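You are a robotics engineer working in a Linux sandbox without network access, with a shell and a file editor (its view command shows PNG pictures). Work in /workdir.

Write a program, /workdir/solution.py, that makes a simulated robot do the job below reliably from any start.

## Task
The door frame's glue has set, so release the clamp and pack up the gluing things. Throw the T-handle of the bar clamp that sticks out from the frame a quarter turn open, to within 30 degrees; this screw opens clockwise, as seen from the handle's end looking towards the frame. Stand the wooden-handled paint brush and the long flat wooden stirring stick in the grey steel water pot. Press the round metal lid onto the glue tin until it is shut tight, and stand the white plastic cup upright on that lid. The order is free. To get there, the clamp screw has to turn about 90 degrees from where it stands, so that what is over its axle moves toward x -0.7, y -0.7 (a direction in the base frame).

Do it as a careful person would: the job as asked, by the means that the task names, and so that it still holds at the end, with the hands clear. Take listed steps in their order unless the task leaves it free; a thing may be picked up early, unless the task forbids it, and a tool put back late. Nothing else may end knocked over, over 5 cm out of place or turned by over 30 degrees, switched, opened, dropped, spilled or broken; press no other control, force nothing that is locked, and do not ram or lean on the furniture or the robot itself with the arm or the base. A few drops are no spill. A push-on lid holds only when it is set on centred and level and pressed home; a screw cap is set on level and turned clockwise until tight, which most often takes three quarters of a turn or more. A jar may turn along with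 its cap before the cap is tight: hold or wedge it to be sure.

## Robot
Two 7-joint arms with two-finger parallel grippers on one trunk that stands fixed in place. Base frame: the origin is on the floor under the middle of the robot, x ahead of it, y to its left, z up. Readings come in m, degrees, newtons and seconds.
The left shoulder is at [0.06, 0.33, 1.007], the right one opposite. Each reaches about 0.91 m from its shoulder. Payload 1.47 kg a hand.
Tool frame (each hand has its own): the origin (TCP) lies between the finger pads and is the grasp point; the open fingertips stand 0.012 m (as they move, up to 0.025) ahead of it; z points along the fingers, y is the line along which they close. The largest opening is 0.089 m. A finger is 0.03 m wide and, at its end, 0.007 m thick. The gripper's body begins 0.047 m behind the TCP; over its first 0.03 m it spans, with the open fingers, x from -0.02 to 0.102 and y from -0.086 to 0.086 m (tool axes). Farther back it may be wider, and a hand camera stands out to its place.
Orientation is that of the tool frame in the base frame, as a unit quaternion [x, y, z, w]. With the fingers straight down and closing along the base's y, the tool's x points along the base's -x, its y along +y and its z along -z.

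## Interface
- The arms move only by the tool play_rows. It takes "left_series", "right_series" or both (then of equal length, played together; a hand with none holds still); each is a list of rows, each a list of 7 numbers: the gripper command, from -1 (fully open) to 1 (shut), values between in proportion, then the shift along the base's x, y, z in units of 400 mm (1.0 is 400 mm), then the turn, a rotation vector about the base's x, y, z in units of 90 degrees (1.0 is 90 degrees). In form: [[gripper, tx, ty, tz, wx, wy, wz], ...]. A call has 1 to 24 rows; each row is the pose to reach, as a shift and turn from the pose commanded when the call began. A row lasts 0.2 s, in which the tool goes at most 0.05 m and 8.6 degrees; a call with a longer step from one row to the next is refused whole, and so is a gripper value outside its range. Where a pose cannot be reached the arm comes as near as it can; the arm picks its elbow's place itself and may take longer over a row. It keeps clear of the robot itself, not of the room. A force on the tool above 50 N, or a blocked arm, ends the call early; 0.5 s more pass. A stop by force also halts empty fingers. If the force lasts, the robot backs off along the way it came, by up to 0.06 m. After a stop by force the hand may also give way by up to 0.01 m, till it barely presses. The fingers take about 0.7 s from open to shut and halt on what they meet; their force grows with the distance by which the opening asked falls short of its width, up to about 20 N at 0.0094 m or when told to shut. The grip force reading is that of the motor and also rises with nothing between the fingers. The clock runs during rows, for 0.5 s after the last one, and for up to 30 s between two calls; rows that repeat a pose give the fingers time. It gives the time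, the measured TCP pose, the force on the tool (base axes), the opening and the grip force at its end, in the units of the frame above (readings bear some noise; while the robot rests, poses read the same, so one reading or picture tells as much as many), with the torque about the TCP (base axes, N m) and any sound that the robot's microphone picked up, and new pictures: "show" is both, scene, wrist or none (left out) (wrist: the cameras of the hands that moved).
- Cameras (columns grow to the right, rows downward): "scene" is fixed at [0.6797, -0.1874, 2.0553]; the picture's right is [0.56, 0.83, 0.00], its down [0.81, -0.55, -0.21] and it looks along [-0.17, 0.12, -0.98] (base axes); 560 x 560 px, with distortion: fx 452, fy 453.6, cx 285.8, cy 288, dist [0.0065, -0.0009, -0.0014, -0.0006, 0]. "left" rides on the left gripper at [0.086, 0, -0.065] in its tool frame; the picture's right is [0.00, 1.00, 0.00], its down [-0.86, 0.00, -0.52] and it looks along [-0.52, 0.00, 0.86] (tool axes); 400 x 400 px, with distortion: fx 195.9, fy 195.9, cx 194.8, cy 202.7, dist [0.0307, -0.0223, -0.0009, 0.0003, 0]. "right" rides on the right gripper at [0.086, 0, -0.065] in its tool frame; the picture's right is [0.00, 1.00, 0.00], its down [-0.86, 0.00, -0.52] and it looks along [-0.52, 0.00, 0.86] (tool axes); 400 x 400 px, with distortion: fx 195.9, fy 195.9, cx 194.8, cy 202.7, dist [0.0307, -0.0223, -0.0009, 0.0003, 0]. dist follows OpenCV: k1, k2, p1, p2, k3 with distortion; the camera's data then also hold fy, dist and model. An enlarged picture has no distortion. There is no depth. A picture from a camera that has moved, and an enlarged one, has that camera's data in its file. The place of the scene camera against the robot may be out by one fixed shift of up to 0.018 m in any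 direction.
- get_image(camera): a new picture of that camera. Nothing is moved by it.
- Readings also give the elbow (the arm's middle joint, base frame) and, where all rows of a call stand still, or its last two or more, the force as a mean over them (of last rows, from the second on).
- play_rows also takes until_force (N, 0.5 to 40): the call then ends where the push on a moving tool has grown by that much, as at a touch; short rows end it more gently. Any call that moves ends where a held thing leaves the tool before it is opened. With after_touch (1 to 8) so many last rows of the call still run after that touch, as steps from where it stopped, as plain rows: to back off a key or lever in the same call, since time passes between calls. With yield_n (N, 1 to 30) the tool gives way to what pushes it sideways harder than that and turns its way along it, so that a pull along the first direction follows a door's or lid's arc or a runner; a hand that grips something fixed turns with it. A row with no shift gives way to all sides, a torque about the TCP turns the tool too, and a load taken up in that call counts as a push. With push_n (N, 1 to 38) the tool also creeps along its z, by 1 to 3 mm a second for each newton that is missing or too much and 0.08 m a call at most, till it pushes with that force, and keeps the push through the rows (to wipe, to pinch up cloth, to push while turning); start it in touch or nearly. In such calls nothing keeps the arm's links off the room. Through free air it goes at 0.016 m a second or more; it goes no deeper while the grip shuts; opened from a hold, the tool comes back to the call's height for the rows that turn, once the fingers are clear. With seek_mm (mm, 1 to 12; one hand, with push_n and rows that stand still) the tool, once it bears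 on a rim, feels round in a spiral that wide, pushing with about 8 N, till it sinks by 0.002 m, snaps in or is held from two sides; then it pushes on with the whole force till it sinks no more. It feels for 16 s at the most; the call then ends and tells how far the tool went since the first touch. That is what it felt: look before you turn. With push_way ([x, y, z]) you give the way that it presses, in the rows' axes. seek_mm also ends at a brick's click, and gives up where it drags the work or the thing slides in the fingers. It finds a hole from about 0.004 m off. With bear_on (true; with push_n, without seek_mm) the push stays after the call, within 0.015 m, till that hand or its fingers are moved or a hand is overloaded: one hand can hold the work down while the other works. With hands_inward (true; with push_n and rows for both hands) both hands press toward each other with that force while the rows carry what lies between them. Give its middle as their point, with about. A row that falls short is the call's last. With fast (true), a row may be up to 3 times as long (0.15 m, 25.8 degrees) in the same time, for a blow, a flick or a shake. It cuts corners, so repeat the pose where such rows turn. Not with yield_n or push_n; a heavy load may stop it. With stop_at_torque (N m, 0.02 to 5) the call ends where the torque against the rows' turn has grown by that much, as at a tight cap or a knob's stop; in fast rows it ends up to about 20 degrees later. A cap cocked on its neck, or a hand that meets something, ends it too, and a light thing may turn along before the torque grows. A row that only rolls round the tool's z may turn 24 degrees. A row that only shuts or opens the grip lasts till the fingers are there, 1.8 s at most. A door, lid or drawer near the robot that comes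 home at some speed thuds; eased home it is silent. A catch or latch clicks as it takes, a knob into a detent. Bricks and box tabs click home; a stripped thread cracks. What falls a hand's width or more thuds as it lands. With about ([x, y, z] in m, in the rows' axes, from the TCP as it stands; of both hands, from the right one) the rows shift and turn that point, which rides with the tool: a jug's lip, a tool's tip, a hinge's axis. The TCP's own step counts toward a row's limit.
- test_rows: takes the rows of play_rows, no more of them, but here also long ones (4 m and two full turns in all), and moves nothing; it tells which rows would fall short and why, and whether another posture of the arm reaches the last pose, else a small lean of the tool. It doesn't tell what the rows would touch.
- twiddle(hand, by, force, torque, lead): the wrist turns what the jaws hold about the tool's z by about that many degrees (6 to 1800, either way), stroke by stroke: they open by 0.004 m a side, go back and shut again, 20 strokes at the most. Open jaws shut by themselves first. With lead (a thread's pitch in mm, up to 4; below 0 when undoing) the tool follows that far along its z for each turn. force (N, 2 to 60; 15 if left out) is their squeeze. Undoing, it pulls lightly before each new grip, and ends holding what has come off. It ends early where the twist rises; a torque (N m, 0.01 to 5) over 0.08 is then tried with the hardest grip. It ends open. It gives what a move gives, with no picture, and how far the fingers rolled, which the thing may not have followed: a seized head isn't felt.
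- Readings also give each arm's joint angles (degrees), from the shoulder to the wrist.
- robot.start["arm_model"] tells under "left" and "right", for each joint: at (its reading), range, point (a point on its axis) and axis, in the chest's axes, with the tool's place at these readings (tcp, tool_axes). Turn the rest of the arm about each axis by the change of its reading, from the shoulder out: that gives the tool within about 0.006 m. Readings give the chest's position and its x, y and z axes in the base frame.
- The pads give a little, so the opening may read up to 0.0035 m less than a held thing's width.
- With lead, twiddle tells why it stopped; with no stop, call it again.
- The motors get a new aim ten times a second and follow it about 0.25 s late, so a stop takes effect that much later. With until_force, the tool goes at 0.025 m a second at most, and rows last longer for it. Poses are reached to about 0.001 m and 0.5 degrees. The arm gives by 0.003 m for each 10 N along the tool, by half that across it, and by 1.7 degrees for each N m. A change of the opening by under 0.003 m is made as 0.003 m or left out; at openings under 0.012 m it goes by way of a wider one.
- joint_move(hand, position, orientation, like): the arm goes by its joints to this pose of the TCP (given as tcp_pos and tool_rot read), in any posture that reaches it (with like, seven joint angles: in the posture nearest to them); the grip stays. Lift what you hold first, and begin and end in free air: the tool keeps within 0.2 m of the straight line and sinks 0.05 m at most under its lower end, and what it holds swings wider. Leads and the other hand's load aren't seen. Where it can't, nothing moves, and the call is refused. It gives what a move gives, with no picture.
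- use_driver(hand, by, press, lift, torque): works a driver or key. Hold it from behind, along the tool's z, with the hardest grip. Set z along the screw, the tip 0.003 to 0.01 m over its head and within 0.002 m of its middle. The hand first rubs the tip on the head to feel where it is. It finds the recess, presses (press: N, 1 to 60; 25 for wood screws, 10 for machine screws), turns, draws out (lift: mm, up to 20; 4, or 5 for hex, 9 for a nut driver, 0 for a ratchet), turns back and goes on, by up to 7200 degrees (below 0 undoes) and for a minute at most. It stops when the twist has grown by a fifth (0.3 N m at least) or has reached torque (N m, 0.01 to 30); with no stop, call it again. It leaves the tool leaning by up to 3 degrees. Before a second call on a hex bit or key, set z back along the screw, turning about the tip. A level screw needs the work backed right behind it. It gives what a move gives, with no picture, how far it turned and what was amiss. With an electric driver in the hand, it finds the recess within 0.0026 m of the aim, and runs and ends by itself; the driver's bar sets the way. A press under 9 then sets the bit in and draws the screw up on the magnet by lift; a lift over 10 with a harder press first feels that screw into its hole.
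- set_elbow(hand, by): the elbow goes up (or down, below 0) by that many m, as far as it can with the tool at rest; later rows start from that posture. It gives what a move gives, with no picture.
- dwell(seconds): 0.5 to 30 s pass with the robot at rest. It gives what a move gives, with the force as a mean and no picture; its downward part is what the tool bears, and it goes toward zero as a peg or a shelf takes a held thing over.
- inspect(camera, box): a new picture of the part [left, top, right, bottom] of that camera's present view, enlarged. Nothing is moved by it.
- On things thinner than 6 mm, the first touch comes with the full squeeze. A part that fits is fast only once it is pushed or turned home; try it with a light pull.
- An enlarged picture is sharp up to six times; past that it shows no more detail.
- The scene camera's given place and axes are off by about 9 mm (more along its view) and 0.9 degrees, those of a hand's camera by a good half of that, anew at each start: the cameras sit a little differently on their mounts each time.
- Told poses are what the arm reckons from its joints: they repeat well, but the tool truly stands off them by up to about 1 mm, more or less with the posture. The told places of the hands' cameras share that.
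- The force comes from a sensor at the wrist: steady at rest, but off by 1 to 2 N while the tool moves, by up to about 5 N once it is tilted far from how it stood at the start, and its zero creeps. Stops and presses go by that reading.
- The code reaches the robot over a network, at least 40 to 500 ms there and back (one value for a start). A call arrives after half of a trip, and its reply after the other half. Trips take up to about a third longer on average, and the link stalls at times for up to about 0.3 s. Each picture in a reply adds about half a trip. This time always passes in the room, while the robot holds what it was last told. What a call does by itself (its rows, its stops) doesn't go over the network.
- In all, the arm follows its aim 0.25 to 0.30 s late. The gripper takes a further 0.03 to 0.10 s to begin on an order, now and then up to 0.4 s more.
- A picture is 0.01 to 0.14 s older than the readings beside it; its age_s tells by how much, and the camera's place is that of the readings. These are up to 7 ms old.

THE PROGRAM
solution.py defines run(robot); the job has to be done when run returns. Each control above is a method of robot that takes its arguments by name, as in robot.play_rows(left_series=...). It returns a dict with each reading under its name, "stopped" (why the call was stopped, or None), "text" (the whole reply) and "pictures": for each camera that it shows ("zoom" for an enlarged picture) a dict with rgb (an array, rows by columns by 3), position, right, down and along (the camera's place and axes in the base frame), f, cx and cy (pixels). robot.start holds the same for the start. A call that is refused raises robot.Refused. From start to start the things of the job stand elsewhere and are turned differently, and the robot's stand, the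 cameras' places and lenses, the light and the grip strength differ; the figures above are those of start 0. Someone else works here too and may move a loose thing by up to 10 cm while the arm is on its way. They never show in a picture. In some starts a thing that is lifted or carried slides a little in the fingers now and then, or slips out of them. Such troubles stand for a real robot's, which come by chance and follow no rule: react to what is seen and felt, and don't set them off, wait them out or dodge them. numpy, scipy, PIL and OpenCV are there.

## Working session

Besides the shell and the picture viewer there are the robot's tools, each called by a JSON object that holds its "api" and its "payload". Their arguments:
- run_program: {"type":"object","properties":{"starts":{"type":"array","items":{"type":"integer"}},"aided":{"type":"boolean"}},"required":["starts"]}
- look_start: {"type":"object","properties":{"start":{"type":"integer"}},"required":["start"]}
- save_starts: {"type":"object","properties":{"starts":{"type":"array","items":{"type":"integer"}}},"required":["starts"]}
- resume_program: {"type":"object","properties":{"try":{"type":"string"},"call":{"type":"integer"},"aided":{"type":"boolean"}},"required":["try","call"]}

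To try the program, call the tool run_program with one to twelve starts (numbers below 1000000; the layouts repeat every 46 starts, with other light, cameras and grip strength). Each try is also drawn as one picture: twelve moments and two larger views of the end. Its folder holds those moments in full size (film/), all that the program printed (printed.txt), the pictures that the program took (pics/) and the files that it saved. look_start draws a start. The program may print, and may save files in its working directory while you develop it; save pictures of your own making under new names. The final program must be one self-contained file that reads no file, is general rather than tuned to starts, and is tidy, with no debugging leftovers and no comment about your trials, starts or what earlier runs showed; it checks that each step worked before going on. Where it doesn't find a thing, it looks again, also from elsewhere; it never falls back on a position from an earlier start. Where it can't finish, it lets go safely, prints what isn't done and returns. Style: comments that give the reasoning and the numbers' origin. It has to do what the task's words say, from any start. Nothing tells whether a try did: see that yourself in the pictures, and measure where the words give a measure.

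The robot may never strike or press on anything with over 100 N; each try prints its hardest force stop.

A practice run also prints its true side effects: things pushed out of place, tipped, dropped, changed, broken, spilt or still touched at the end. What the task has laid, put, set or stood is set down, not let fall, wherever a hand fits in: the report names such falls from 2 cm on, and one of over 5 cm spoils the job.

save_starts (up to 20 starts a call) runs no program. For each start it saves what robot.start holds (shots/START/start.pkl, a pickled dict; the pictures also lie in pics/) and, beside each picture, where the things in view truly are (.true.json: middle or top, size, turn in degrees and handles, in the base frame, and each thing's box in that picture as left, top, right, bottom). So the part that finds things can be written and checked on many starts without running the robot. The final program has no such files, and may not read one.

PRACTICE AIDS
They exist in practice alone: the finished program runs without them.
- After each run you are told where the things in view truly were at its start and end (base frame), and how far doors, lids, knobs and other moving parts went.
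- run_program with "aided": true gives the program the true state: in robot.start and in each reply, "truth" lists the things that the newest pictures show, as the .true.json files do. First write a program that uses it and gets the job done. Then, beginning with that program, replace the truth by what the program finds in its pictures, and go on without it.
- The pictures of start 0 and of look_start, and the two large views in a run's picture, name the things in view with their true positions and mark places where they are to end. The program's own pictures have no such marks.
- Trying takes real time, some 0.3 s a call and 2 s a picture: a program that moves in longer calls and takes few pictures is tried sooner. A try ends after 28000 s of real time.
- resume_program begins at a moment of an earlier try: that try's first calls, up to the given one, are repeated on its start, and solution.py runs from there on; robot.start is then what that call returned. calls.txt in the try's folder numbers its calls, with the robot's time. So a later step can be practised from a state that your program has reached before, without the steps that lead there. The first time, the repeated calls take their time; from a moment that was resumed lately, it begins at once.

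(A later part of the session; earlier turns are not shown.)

View /workdir/viz/a.png

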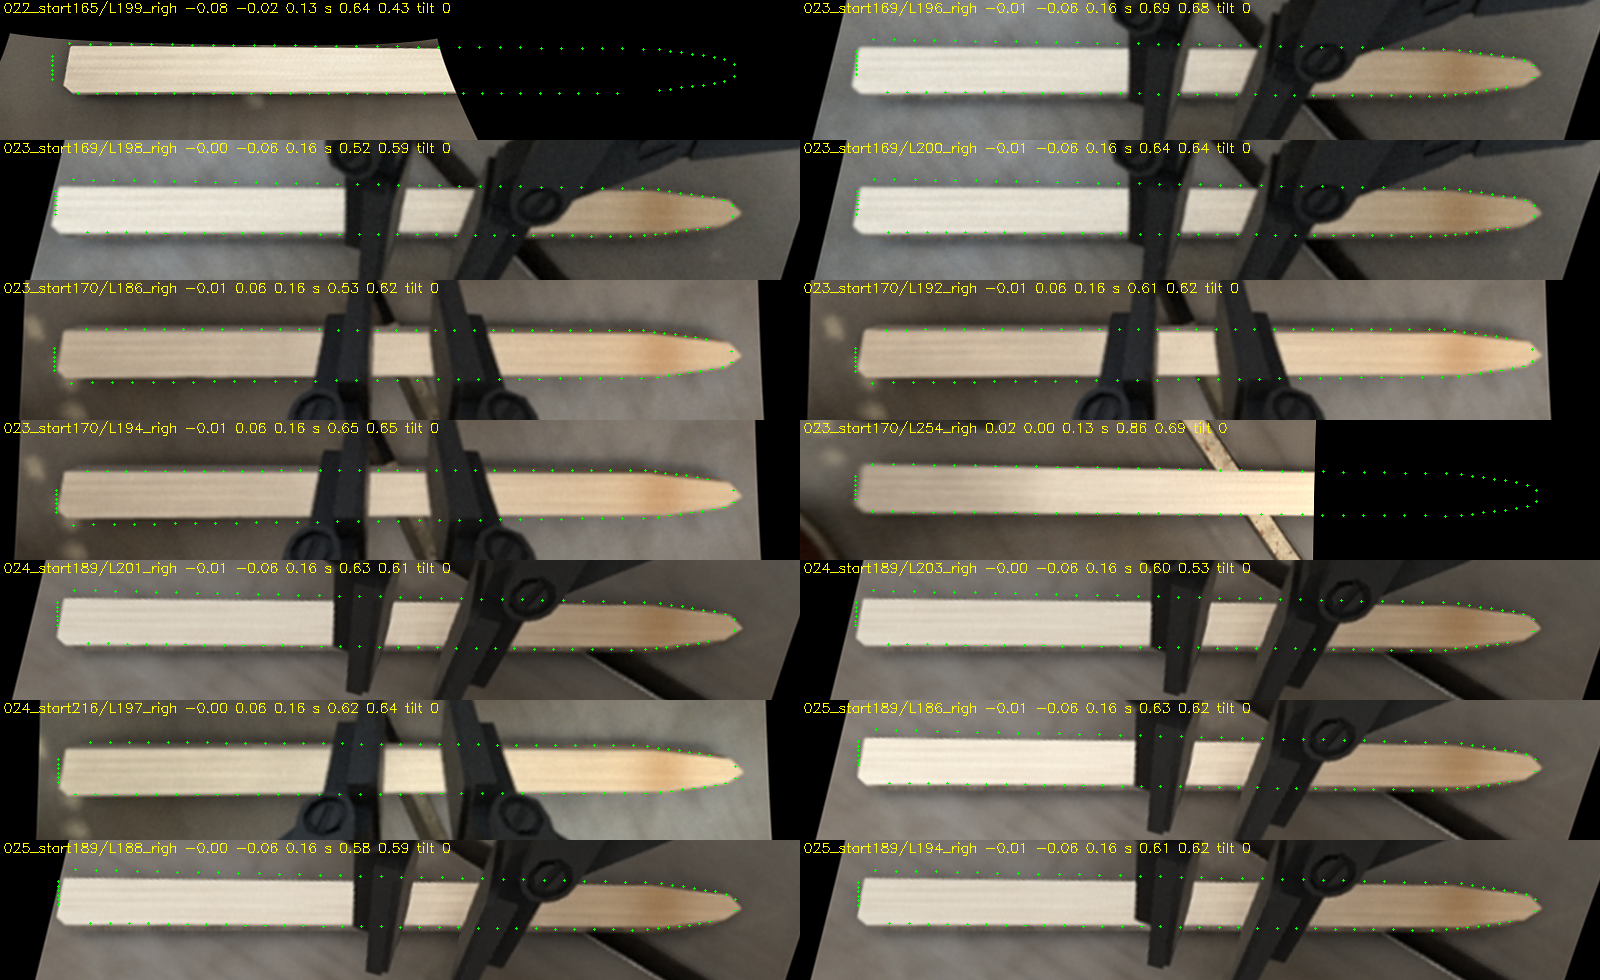

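```bash
cd /workdir; wc -l src/*.py; diff -r src src_v6
```

```text
   147 src/a_head.py
   210 src/b_plan.py
   140 src/c_arm.py
   284 src/d1_see.py
   251 src/d2_eyes.py
   831 src/e_job.py
  1863 total
diff -r src/a_head.py src_v6/a_head.py
31,32c31
< # The tops of brush and stick if they have slipped and come to stand on a narrow side.
< ON_EDGE = {"brush": BENCH + 0.05, "stick": BENCH + 0.021}
---
> ON_EDGE = BENCH + 0.05  # the top of a brush that has fallen so as to stand on its narrow side
diff -r src/d1_see.py src_v6/d1_see.py
108,111c108
<         edge(WOOD, [(-0.15, 0.006, -0.004), (-0.15, 0, -0.004)], 0.002, 0.0, 0.004)), 0.003, 180, 0.7),
<     "stick on edge": Shape(mirrored(
<         edge(WOOD, [(0.147, 0.004, -0.0105), (0.12, 0.004, -0.0105)], 0.009, 0.0, 0.006),
<         edge(WOOD, [(0.12, 0.004, -0.0105), (-0.147, 0.004, -0.0105)], 0.009, 0.0, 0.0095)), 0.003, 180, 0.7)}
---
>         edge(WOOD, [(-0.15, 0.006, -0.004), (-0.15, 0, -0.004)], 0.002, 0.0, 0.004)), 0.003, 180, 0.7)}
115c112
<     return abs(thing.place[2] - ON_EDGE.get(name, 0.0)) < 0.001
---
>     return name == "brush" and abs(thing.place[2] - ON_EDGE) < 0.001
119c116
<     return SHAPES[f"{name} on edge" if on_edge(name, thing) else name]
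---
>     return SHAPES["brush on edge" if on_edge(name, thing) else name]
256,257c253,257
<     def fit_lying(self, shape, thing):
<         """Fit a thing that lies at a known height; the camera may be a little nearer or farther."""
---
>     def fit_lying(self, shape, thing, lie=np.eye(4)):
>         """Fit a thing that lies at a known height; the camera may be a little nearer or farther.
> 
>         A thing that does not rest on its usual face has the pose lie in its usual frame.
>         """
261c261,263
<         placed, score = self.fit(shape, thing.pose, freedom, 2.5 * shape.cell)
---
>         freedom = (freedom.reshape(-1, 3) @ lie[:3, :3]).reshape(-1, 6)
>         placed, score = self.fit(shape, thing.pose @ lie, freedom, 2.5 * shape.cell)
>         placed = placed @ np.linalg.inv(lie)
273c275
<         Either end may be the pointed one.
---
>         Either end may be the pointed one, and it may have rolled onto an edge.
274a277,278
>         def rolled(angle):      # about its middle, which is then 10 mm over the bench and not 4
>             return pose(0.002 * UP, turn([angle, 0, 0])) @ pose(0.004 * UP, np.eye(3)) if angle else np.eye(4)
283,284c287,288
<         return max((self.fit_lying(shape, Thing(place, thing.azimuth + flip)) for flip in (0, 180)),
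<                    key=lambda fit: fit[1])
---
>         return max((self.fit_lying(shape, Thing(place, thing.azimuth + flip), rolled(angle))
>                     for angle, flip in product((0, 60, -60, 90, -90, 120, -120), (0, 180))), key=lambda fit: fit[1])
diff -r src/d2_eyes.py src_v6/d2_eyes.py
108,110c108,110
<         if name in ON_EDGE:     # on its edge it scores over 0.88, and other thin things up to 0.7
<             shape = SHAPES[f"{name} on edge"]
<             raised = picture.search(shape, at_height(centre, ON_EDGE[name]), reach, np.arange(0, shape.symmetry, 3), 4)
---
>         if name == "brush":     # on its edge it scores over 0.88, and other thin things up to 0.7
>             shape = SHAPES["brush on edge"]
>             raised = picture.search(shape, at_height(centre, ON_EDGE), reach, np.arange(0, 360, 3), 4)
```

```bash
cd /workdir; cat src/a_head.py src/b_plan.py
```

```text
"""Release the bar clamp and pack up the gluing things.

The job is done in this order: clamp, lid, cup, brush, stick.  Brush and stick come last because
they stand tall in the pot and would be in the way of the other work; the wide brush goes in first.

Each step looks for its things, plans with a model of the arms and the room, looks again from
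close by just before it touches anything, and checks the outcome.  A step that goes wrong is
begun again from a fresh look.  Lengths are in metres, angles in degrees, forces in newtons.
"""
from dataclasses import dataclass, field, replace
from functools import lru_cache
from itertools import product

import cv2
import numpy as np
from scipy.optimize import least_squares
from scipy.spatial.transform import Rotation

# Sizes of the workplace and its things, measured in rectified pictures and by touch.
BENCH = 0.800           # height of the bench top
FRAME = 0.843           # height of the door frame's upper face
STILE_WIDTH = 0.139     # the frame's member that lies along the bench's edge
BENCH_MARGIN = 0.012    # by this much the bench reaches past the stile
AXLE = 0.824            # height of the clamp screw
BAR_HALF, BAR_RADIUS = 0.077, 0.0065        # the T-handle's cross bar
TIN_TOP, TIN_RADIUS = 0.938, 0.059
LID_THICK, LID_RADIUS = 0.007, 0.055
LID_SHUT = TIN_TOP + 0.004                  # the lid's upper face when it is pressed home
CUP_HEIGHT, CUP_RADIUS = 0.075, 0.038
POT_TOP, POT_FLOOR, POT_RADIUS = 0.895, 0.805, 0.036
# The tops of brush and stick if they have slipped and come to stand on a narrow side.
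ON_EDGE = {"brush": BENCH + 0.05, "stick": BENCH + 0.021}

# The gripper.  Its fingers swing on links, so the tips advance as they shut.
FULL_OPEN = 0.089
TIP_BY_OPENING = ([0.0, 0.02, 0.03, 0.045, 0.06, 0.07, 0.08, 0.089],
                  [0.0242, 0.0253, 0.025, 0.0238, 0.0211, 0.0189, 0.0158, 0.0124])
FINGER_HALF = 0.015     # half a finger's width
CAMERA_PLACE = np.array([0.086, 0.0, -0.065])       # in the tool frame
CAMERA_LEAN = 31.2      # the hand camera looks this far off the tool's z, toward the fingers

UP = np.array([0.0, 0.0, 1.0])


class Trouble(Exception):
    """Something did not go as planned; the step has to begin again from a new look."""


class NoRoute(Trouble):
    """The arm cannot get there.  Nothing has touched anything."""


# ---------------------------------------------------------------------------------- geometry

def unit(vector):
    return vector / np.linalg.norm(vector, axis=-1, keepdims=True)


def flat(azimuth):
    """The level unit vector that points at this azimuth."""
    return np.array([np.cos(np.radians(azimuth)), np.sin(np.radians(azimuth)), 0.0])


def bearing(vector):
    return float(np.degrees(np.arctan2(vector[1], vector[0])))


def wrap(angle):
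    return (angle + 180.0) % 360.0 - 180.0


def at_height(place, height):
    return np.array([place[0], place[1], height])


def apart(first, second):
    """Distance of two places as seen from above."""
    return float(np.hypot(first[0] - second[0], first[1] - second[1]))


def turn(rotation_vector):
    return Rotation.from_rotvec(rotation_vector, degrees=True).as_matrix()


def pose(place, axes):
    """A 4 x 4 transform; stacks of places and axes give a stack of them."""
    result = np.zeros(np.shape(place)[:-1] + (4, 4))
    result[..., :3, :3], result[..., :3, 3], result[..., 3, 3] = axes, place, 1.0
    return result


def apply(transform, points):
    """Carry points (n x 3) by a transform, or by each of a stack of transforms."""
    return points @ np.swapaxes(transform[..., :3, :3], -1, -2) + transform[..., None, :3, 3]


def shifted(transform, shift):
    return pose(transform[:3, 3] + shift, transform[:3, :3])


def backed(transform, distance):
    """The tool's pose drawn back along its fingers."""
    return shifted(transform, -distance * transform[:3, 2])


def hand_pose(place, azimuth, tilt, roll=0.0):
    """Fingers tilted from straight down toward the azimuth; with no roll the camera leads."""
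    ahead, tilt = flat(azimuth), np.radians(tilt)
    x = ahead * np.cos(tilt) + UP * np.sin(tilt)
    z = ahead * np.sin(tilt) - UP * np.cos(tilt)
    return pose(place, np.column_stack([x, np.cross(z, x), z]) @ turn(roll * UP))


def tip_ahead(opening):
    return float(np.interp(opening, *TIP_BY_OPENING))


def between(start, end, step, angle):
    """Evenly spaced poses from start (left out) to end; both may be stacks of poses."""
    shift = end[..., :3, 3] - start[..., :3, 3]
    swing = Rotation.from_matrix(end[..., :3, :3] @ np.swapaxes(start[..., :3, :3], -1, -2))
    swing = swing.as_rotvec(degrees=True)
    count = max(np.linalg.norm(shift, axis=-1).max() / step,
                np.linalg.norm(swing, axis=-1).max() / angle)
    shares = np.linspace(0.0, 1.0, int(count) + 2)[1:]
    return [pose(start[..., :3, 3] + share * shift, turn(share * swing) @ start[..., :3, :3])
            for share in shares]


@dataclass
class Thing:
    """Where a thing was last seen: the middle of its upper face, and the way that it points."""
    place: np.ndarray
    azimuth: float = 0.0

    @property
    def along(self):
        return flat(self.azimuth)

    @property
    def across(self):
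        """The level direction to its left."""
        return flat(self.azimuth + 90.0)

    @property
    def pose(self):
        return pose(self.place, turn(self.azimuth * UP))


# ------------------------------------------------------------------------- models for planning

@dataclass
class Solid:
    """An upright prism from the floor to its top; in plan, a rectangle grown by a radius."""
    centre: np.ndarray
    top: float
    radius: float = 0.0
    azimuth: float = 0.0
    halves: tuple = (0.0, 0.0)

    def distance(self, points):
        x, y = points[..., 0] - self.centre[0], points[..., 1] - self.centre[1]
        cos, sin, _ = flat(self.azimuth)
        along = np.maximum(np.abs(x * cos + y * sin) - self.halves[0], 0.0)
        across = np.maximum(np.abs(y * cos - x * sin) - self.halves[1], 0.0)
        side = np.maximum(np.hypot(along, across) - self.radius, 0.0)
        return np.hypot(side, np.maximum(points[..., 2] - self.top, 0.0))


NO_LOAD = np.zeros((0, 4))
LINK_RADII = [0.07, 0.06, 0.06, 0.06, 0.06, 0.05, 0.05]     # elbow, four along the forearm, two at the wrist
# Balls (x, y, z, radius in the tool frame) that cover the gripper's body, camera and flange, sized
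# from the robot's specification and its outline in the scene camera.
HAND_BALLS = np.array([
    [0, 0, -0.067, 0.022], [0, 0.03, -0.067, 0.022], [0, -0.03, -0.067, 0.022],
    [0, 0.02, -0.115, 0.038], [0, -0.02, -0.115, 0.038], [-0.03, 0, -0.1, 0.032],
    [0.085, 0, -0.076, 0.028], [0.055, 0, -0.1, 0.028],
    [0, 0, -0.165, 0.042], [0, 0, -0.21, 0.042], [0, 0, -0.25, 0.048]])


def finger_balls(opening):
    """Balls that cover both fingers, from the tips back to the knuckles."""
    tip, pad = tip_ahead(opening), opening / 2
    one = np.array([[0.009, pad + 0.004, tip - 0.006, 0.007], [-0.009, pad + 0.004, tip - 0.006, 0.007],
                    [0, pad + 0.006, tip - 0.025, 0.015], [0, pad + 0.018, tip - 0.048, 0.017],
                    [0, 0.041 + 0.32 * opening, -0.047, 0.018]])
    return np.vstack([one, one * [1, -1, 1, 1]])


class Chain:
    """One arm's kinematics, from the model that the robot tells.  Works on stacks of postures."""
    LEVER = 0.25        # a turn of the tool weighs as much as its shift at about the hand's length

    def __init__(self, start, side):
        model = start["arm_model"][side]
        chest = pose(np.array(start["chest position"]), np.array(start["chest axes"]).T)
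        self.told_at = np.array(model["at"])
        self.low, self.high = np.array(model["range"]).T
        self.points = apply(chest, np.array(model["point"]))
        self.axes = unit(np.array(model["axis"]) @ chest[:3, :3].T)
        self.tool = chest @ pose(np.array(model["tcp"]), np.array(model["tool_axes"]).T)
        self.shoulder = self.points[0]

    def forward(self, posture):
        """The tool's pose, and each joint's place and axis."""
        change = np.radians(posture - self.told_at)[..., None, None]
        axes, shift = np.eye(3) + 0 * change[..., 0, :, :], 0 * posture[..., :3]
        joint_places, joint_axes = [], []
        for joint, (point, axis) in enumerate(zip(self.points, self.axes)):
            joint_places.append(axes @ point + shift)
            joint_axes.append(axes @ axis)
            cross, angle = np.cross(np.eye(3), axis), change[..., joint, :, :]
            axes = axes @ (np.eye(3) + np.sin(angle) * cross + (1 - np.cos(angle)) * (cross @ cross))
            shift = joint_places[-1] - axes @ point
        return pose(shift, axes) @ self.tool, np.stack(joint_places, -2), np.stack(joint_axes, -2)

    def solve(self, posture, goal, rounds, pull):
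        """Damped least squares toward the goal poses; gives the postures and what they miss by.

        Like the robot's own controller it takes the least joint motion, with a pull that
        untwists the upper arm (third joint) and so keeps the elbow up.
        """
        for count in range(rounds + 1):
            tool, places, axes = self.forward(posture)
            swing = Rotation.from_matrix(goal[:, :3, :3] @ np.swapaxes(tool[:, :3, :3], 1, 2))
            miss = np.hstack([goal[:, :3, 3] - tool[:, :3, 3], self.LEVER * swing.as_rotvec()])
            if count == rounds:
                return posture, np.linalg.norm(miss, axis=1)
            rates = np.concatenate([np.cross(axes, tool[:, None, :3, 3] - places), self.LEVER * axes], 2)
            wish = np.zeros_like(posture)
            wish[:, 2] = -pull * np.radians(posture[:, 2]) * (count < rounds - 2)
            miss -= np.einsum("nj,njk->nk", wish, rates)
            normal = np.swapaxes(rates, 1, 2) @ rates + 1e-4 * np.eye(6)
            step = np.degrees(wish + (rates @ np.linalg.solve(normal, miss[..., None]))[..., 0])
            posture = posture + step / np.maximum(np.abs(step).max(1, keepdims=True) / 25.0, 1.0)

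    def postures_for(self, goals):
        """Elbow-up postures that reach the poses, with the index of the pose that each is for."""
        wrists = np.array([[0, 70], [0, -50], [90, 70], [-90, 70], [175, 70]])      # joints 5 and 6
        index = np.repeat(np.arange(len(goals)), len(wrists))
        goals = goals[index]
        outward = goals[:, :3, 3] - self.LEVER * goals[:, :3, 2] - self.shoulder
        seeds = np.tile([0.0, 10.0, 0.0, 70.0, 0.0, 0.0, 0.0], (len(goals), 1))
        seeds[:, 0] = np.degrees(np.arctan2(outward[:, 1], outward[:, 0])) * self.axes[0, 2]
        seeds[:, 4:6] = np.tile(wrists, (len(goals) // len(wrists), 1))
        postures, miss = self.solve(seeds, goals, 24, 0.3)
        postures = wrap(postures)
        good = np.flatnonzero((miss < 0.001) & (self.leeway(postures) > 5.0))
        # Several seeds end in the same posture: keep one of each.
        kinds = np.column_stack([index[good], np.round(postures[good] / 20.0)])
        good = good[np.unique(kinds, axis=0, return_index=True)[1]]
        return postures[good], index[good]

    def leeway(self, posture):
        """Degrees to the nearest joint limit.  The elbow is straight at 23; 33 counts as a limit."""
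        margin = np.minimum(posture - self.low, self.high - posture).min(-1)
        return np.minimum(margin, posture[..., 3] - 33.0)

    def balls(self, posture, opening, load=NO_LOAD):
        """Centres and radii of balls that cover elbow, forearm, wrist, hand, fingers and load."""
        tool, places, axes = self.forward(posture)
        elbow, wrist, roll = places[..., 3:4, :], places[..., 5:6, :], axes[..., 4:5, :]
        forearm = unit(roll * np.sum(roll * (elbow - wrist), -1, keepdims=True))
        balls = np.vstack([HAND_BALLS, finger_balls(opening), load])
        centres = [elbow, wrist + forearm * np.array([[0.08], [0.16], [0.24], [0.31]]),
                   wrist + axes[..., 5:6, :] * np.array([[0.04], [-0.04]]), apply(tool, balls[:, :3])]
        return np.concatenate(centres, -2), np.concatenate([LINK_RADII, balls[:, 3]])

    def clearance(self, posture, solids, opening, load=NO_LOAD, touched=()):
        """The narrowest gap between the moving arm and the room, or its own trunk and upper arm.

        Fingers and load may meet the solids that are named as touched.
        """
        centres, radii = self.balls(posture, opening, load)
        elbow, hand, fingers = centres[..., :1, :], len(LINK_RADII), len(LINK_RADII) + len(HAND_BALLS)
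        gap = np.full(posture.shape[:-1], 1.0)
        for name, solid in solids.items():
            end = fingers if name in touched else None
            gap = np.minimum(gap, (solid.distance(centres[..., :end, :]) - radii[:end]).min(-1))
        trunk = Solid(self.shoulder, self.shoulder[2], 0.01)
        gap = np.minimum(gap, (trunk.distance(centres[..., 1:, :]) - radii[1:]).min(-1) - 0.075)
        for share in (0.35, 0.7, 1.0):
            middle = self.shoulder + share * (elbow - self.shoulder)
            own = np.linalg.norm(centres[..., hand:, :] - middle, axis=-1) - radii[hand:]
            gap = np.minimum(gap, own.min(-1) - 0.08)
        return gap


@dataclass
class Way:
    """One way to do a piece of work: tool poses that are joined by straight moves."""
    poses: list
    cost: float = 0.0
    load: np.ndarray = field(default_factory=lambda: NO_LOAD)     # balls in the tool frame
    note: object = None             # whatever the step needs to know about this way
    arm: object = None              # filled in by the planner, like the posture at the first pose
    posture: np.ndarray = None


def rate_ways(arm, ways, solids, opening, touched=(), posture=None):
    """The ways that this arm can go, cheapest first; each pays for tight gaps and joint limits.

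    All ways have the same number of poses and the same load.  With a posture given they all begin
    from it, else from any posture that reaches their first pose.
    """
    chain, paths = arm.chain, np.array([way.poses for way in ways])
    if posture is None:
        starts, index = chain.postures_for(paths[:, 0])
    else:
        starts, index = np.tile(posture, (len(ways), 1)), np.arange(len(ways))
    now, gap, leeway = starts, np.ones(len(starts)), np.full(len(starts), 90.0)
    haste = np.zeros(len(starts))
    path = [paths[:, 0]]
    for leg in range(1, paths.shape[1]):
        path += between(paths[:, leg - 1], paths[:, leg], 0.03, 12.0)
    for goals in path:
        if not len(index):
            return []
        new, miss = chain.solve(now, goals[index], 3, 0.02)
        haste = np.maximum(haste, np.abs(new - now).max(1))
        leeway = np.minimum(leeway, chain.leeway(new))
        gap = np.minimum(gap, chain.clearance(new, solids, opening, ways[0].load, touched))
        # A joint that has to swing over 30 degrees in one short step is at a singular posture.
        good = (miss < 0.002) & (leeway > 5.0) & (gap > 0.003) & (haste < 30.0)
        starts, index, now = starts[good], index[good], new[good]
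        gap, leeway, haste = gap[good], leeway[good], haste[good]
    costs = (4.0 * np.maximum(1 - gap / 0.04, 0) ** 2 + 3.0 * np.maximum(1 - leeway / 35.0, 0) ** 2
             + np.maximum(haste / 15.0 - 1, 0) + np.abs(starts - arm.posture).sum(1) / 600.0)
    rated = [replace(ways[i], cost=ways[i].cost + cost, arm=arm, posture=start)
             for i, cost, start in zip(index, costs, starts)]
    return sorted(rated, key=lambda way: way.cost)


def joint_route(arm, goal, solids):
    """Postures that lead to the goal on straight joint moves, well clear of the room.

    The direct move is tried first, then detours with the shoulder, elbow and wrist bent otherwise.
    """
    chain, start, chance = arm.chain, arm.posture, np.random.default_rng(0)
    ends = chain.clearance(np.array([start, goal]), solids, arm.opening, arm.load)
    shares = np.linspace(0.0, 1.0, 13)[1:, None]
    for spread, count in ((0.0, 1), (0.5, 60), (1.0, 120), (1.6, 200)):
        bend = spread * (chance.normal(size=(count, 2, 7)) * [15, 15, 0, 20, 15, 25, 15] + [0, -20, 0, 0, 0, 0, 0])
        along = np.sort(chance.uniform(-0.3, 1.3, size=(count, 2, 1)).clip(0, 1), axis=1)
        vias = (start + along * (goal - start) + bend).clip(chain.low + 8, chain.high - 25)
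        routes = np.concatenate([np.tile(start, (count, 1, 1)), vias, np.tile(goal, (count, 1, 1))], 1)
        if not spread:
            routes = np.array([[start, (2 * start + goal) / 3, (start + 2 * goal) / 3, goal]])
        samples = (routes[:, :-1, None] + shares * np.diff(routes, axis=1)[:, :, None]).reshape(count, -1, 7)
        # 4 cm are asked for; near its ends a route need only be as clear as the ends themselves.
        off = [np.abs(samples - end).max(-1) for end in (start, goal)]
        asked = np.minimum(0.04, np.minimum(*(gap - 0.003 + 0.001 * far for gap, far in zip(ends, off))))
        clear = (chain.clearance(samples, solids, arm.opening, arm.load) >= asked).all(1)
        if clear.any():
            lengths = np.linalg.norm(np.diff(routes[clear], axis=1), axis=2).sum(1)
            return list(routes[clear][lengths.argmin(), 1:]) if spread else [goal]
    return None
```

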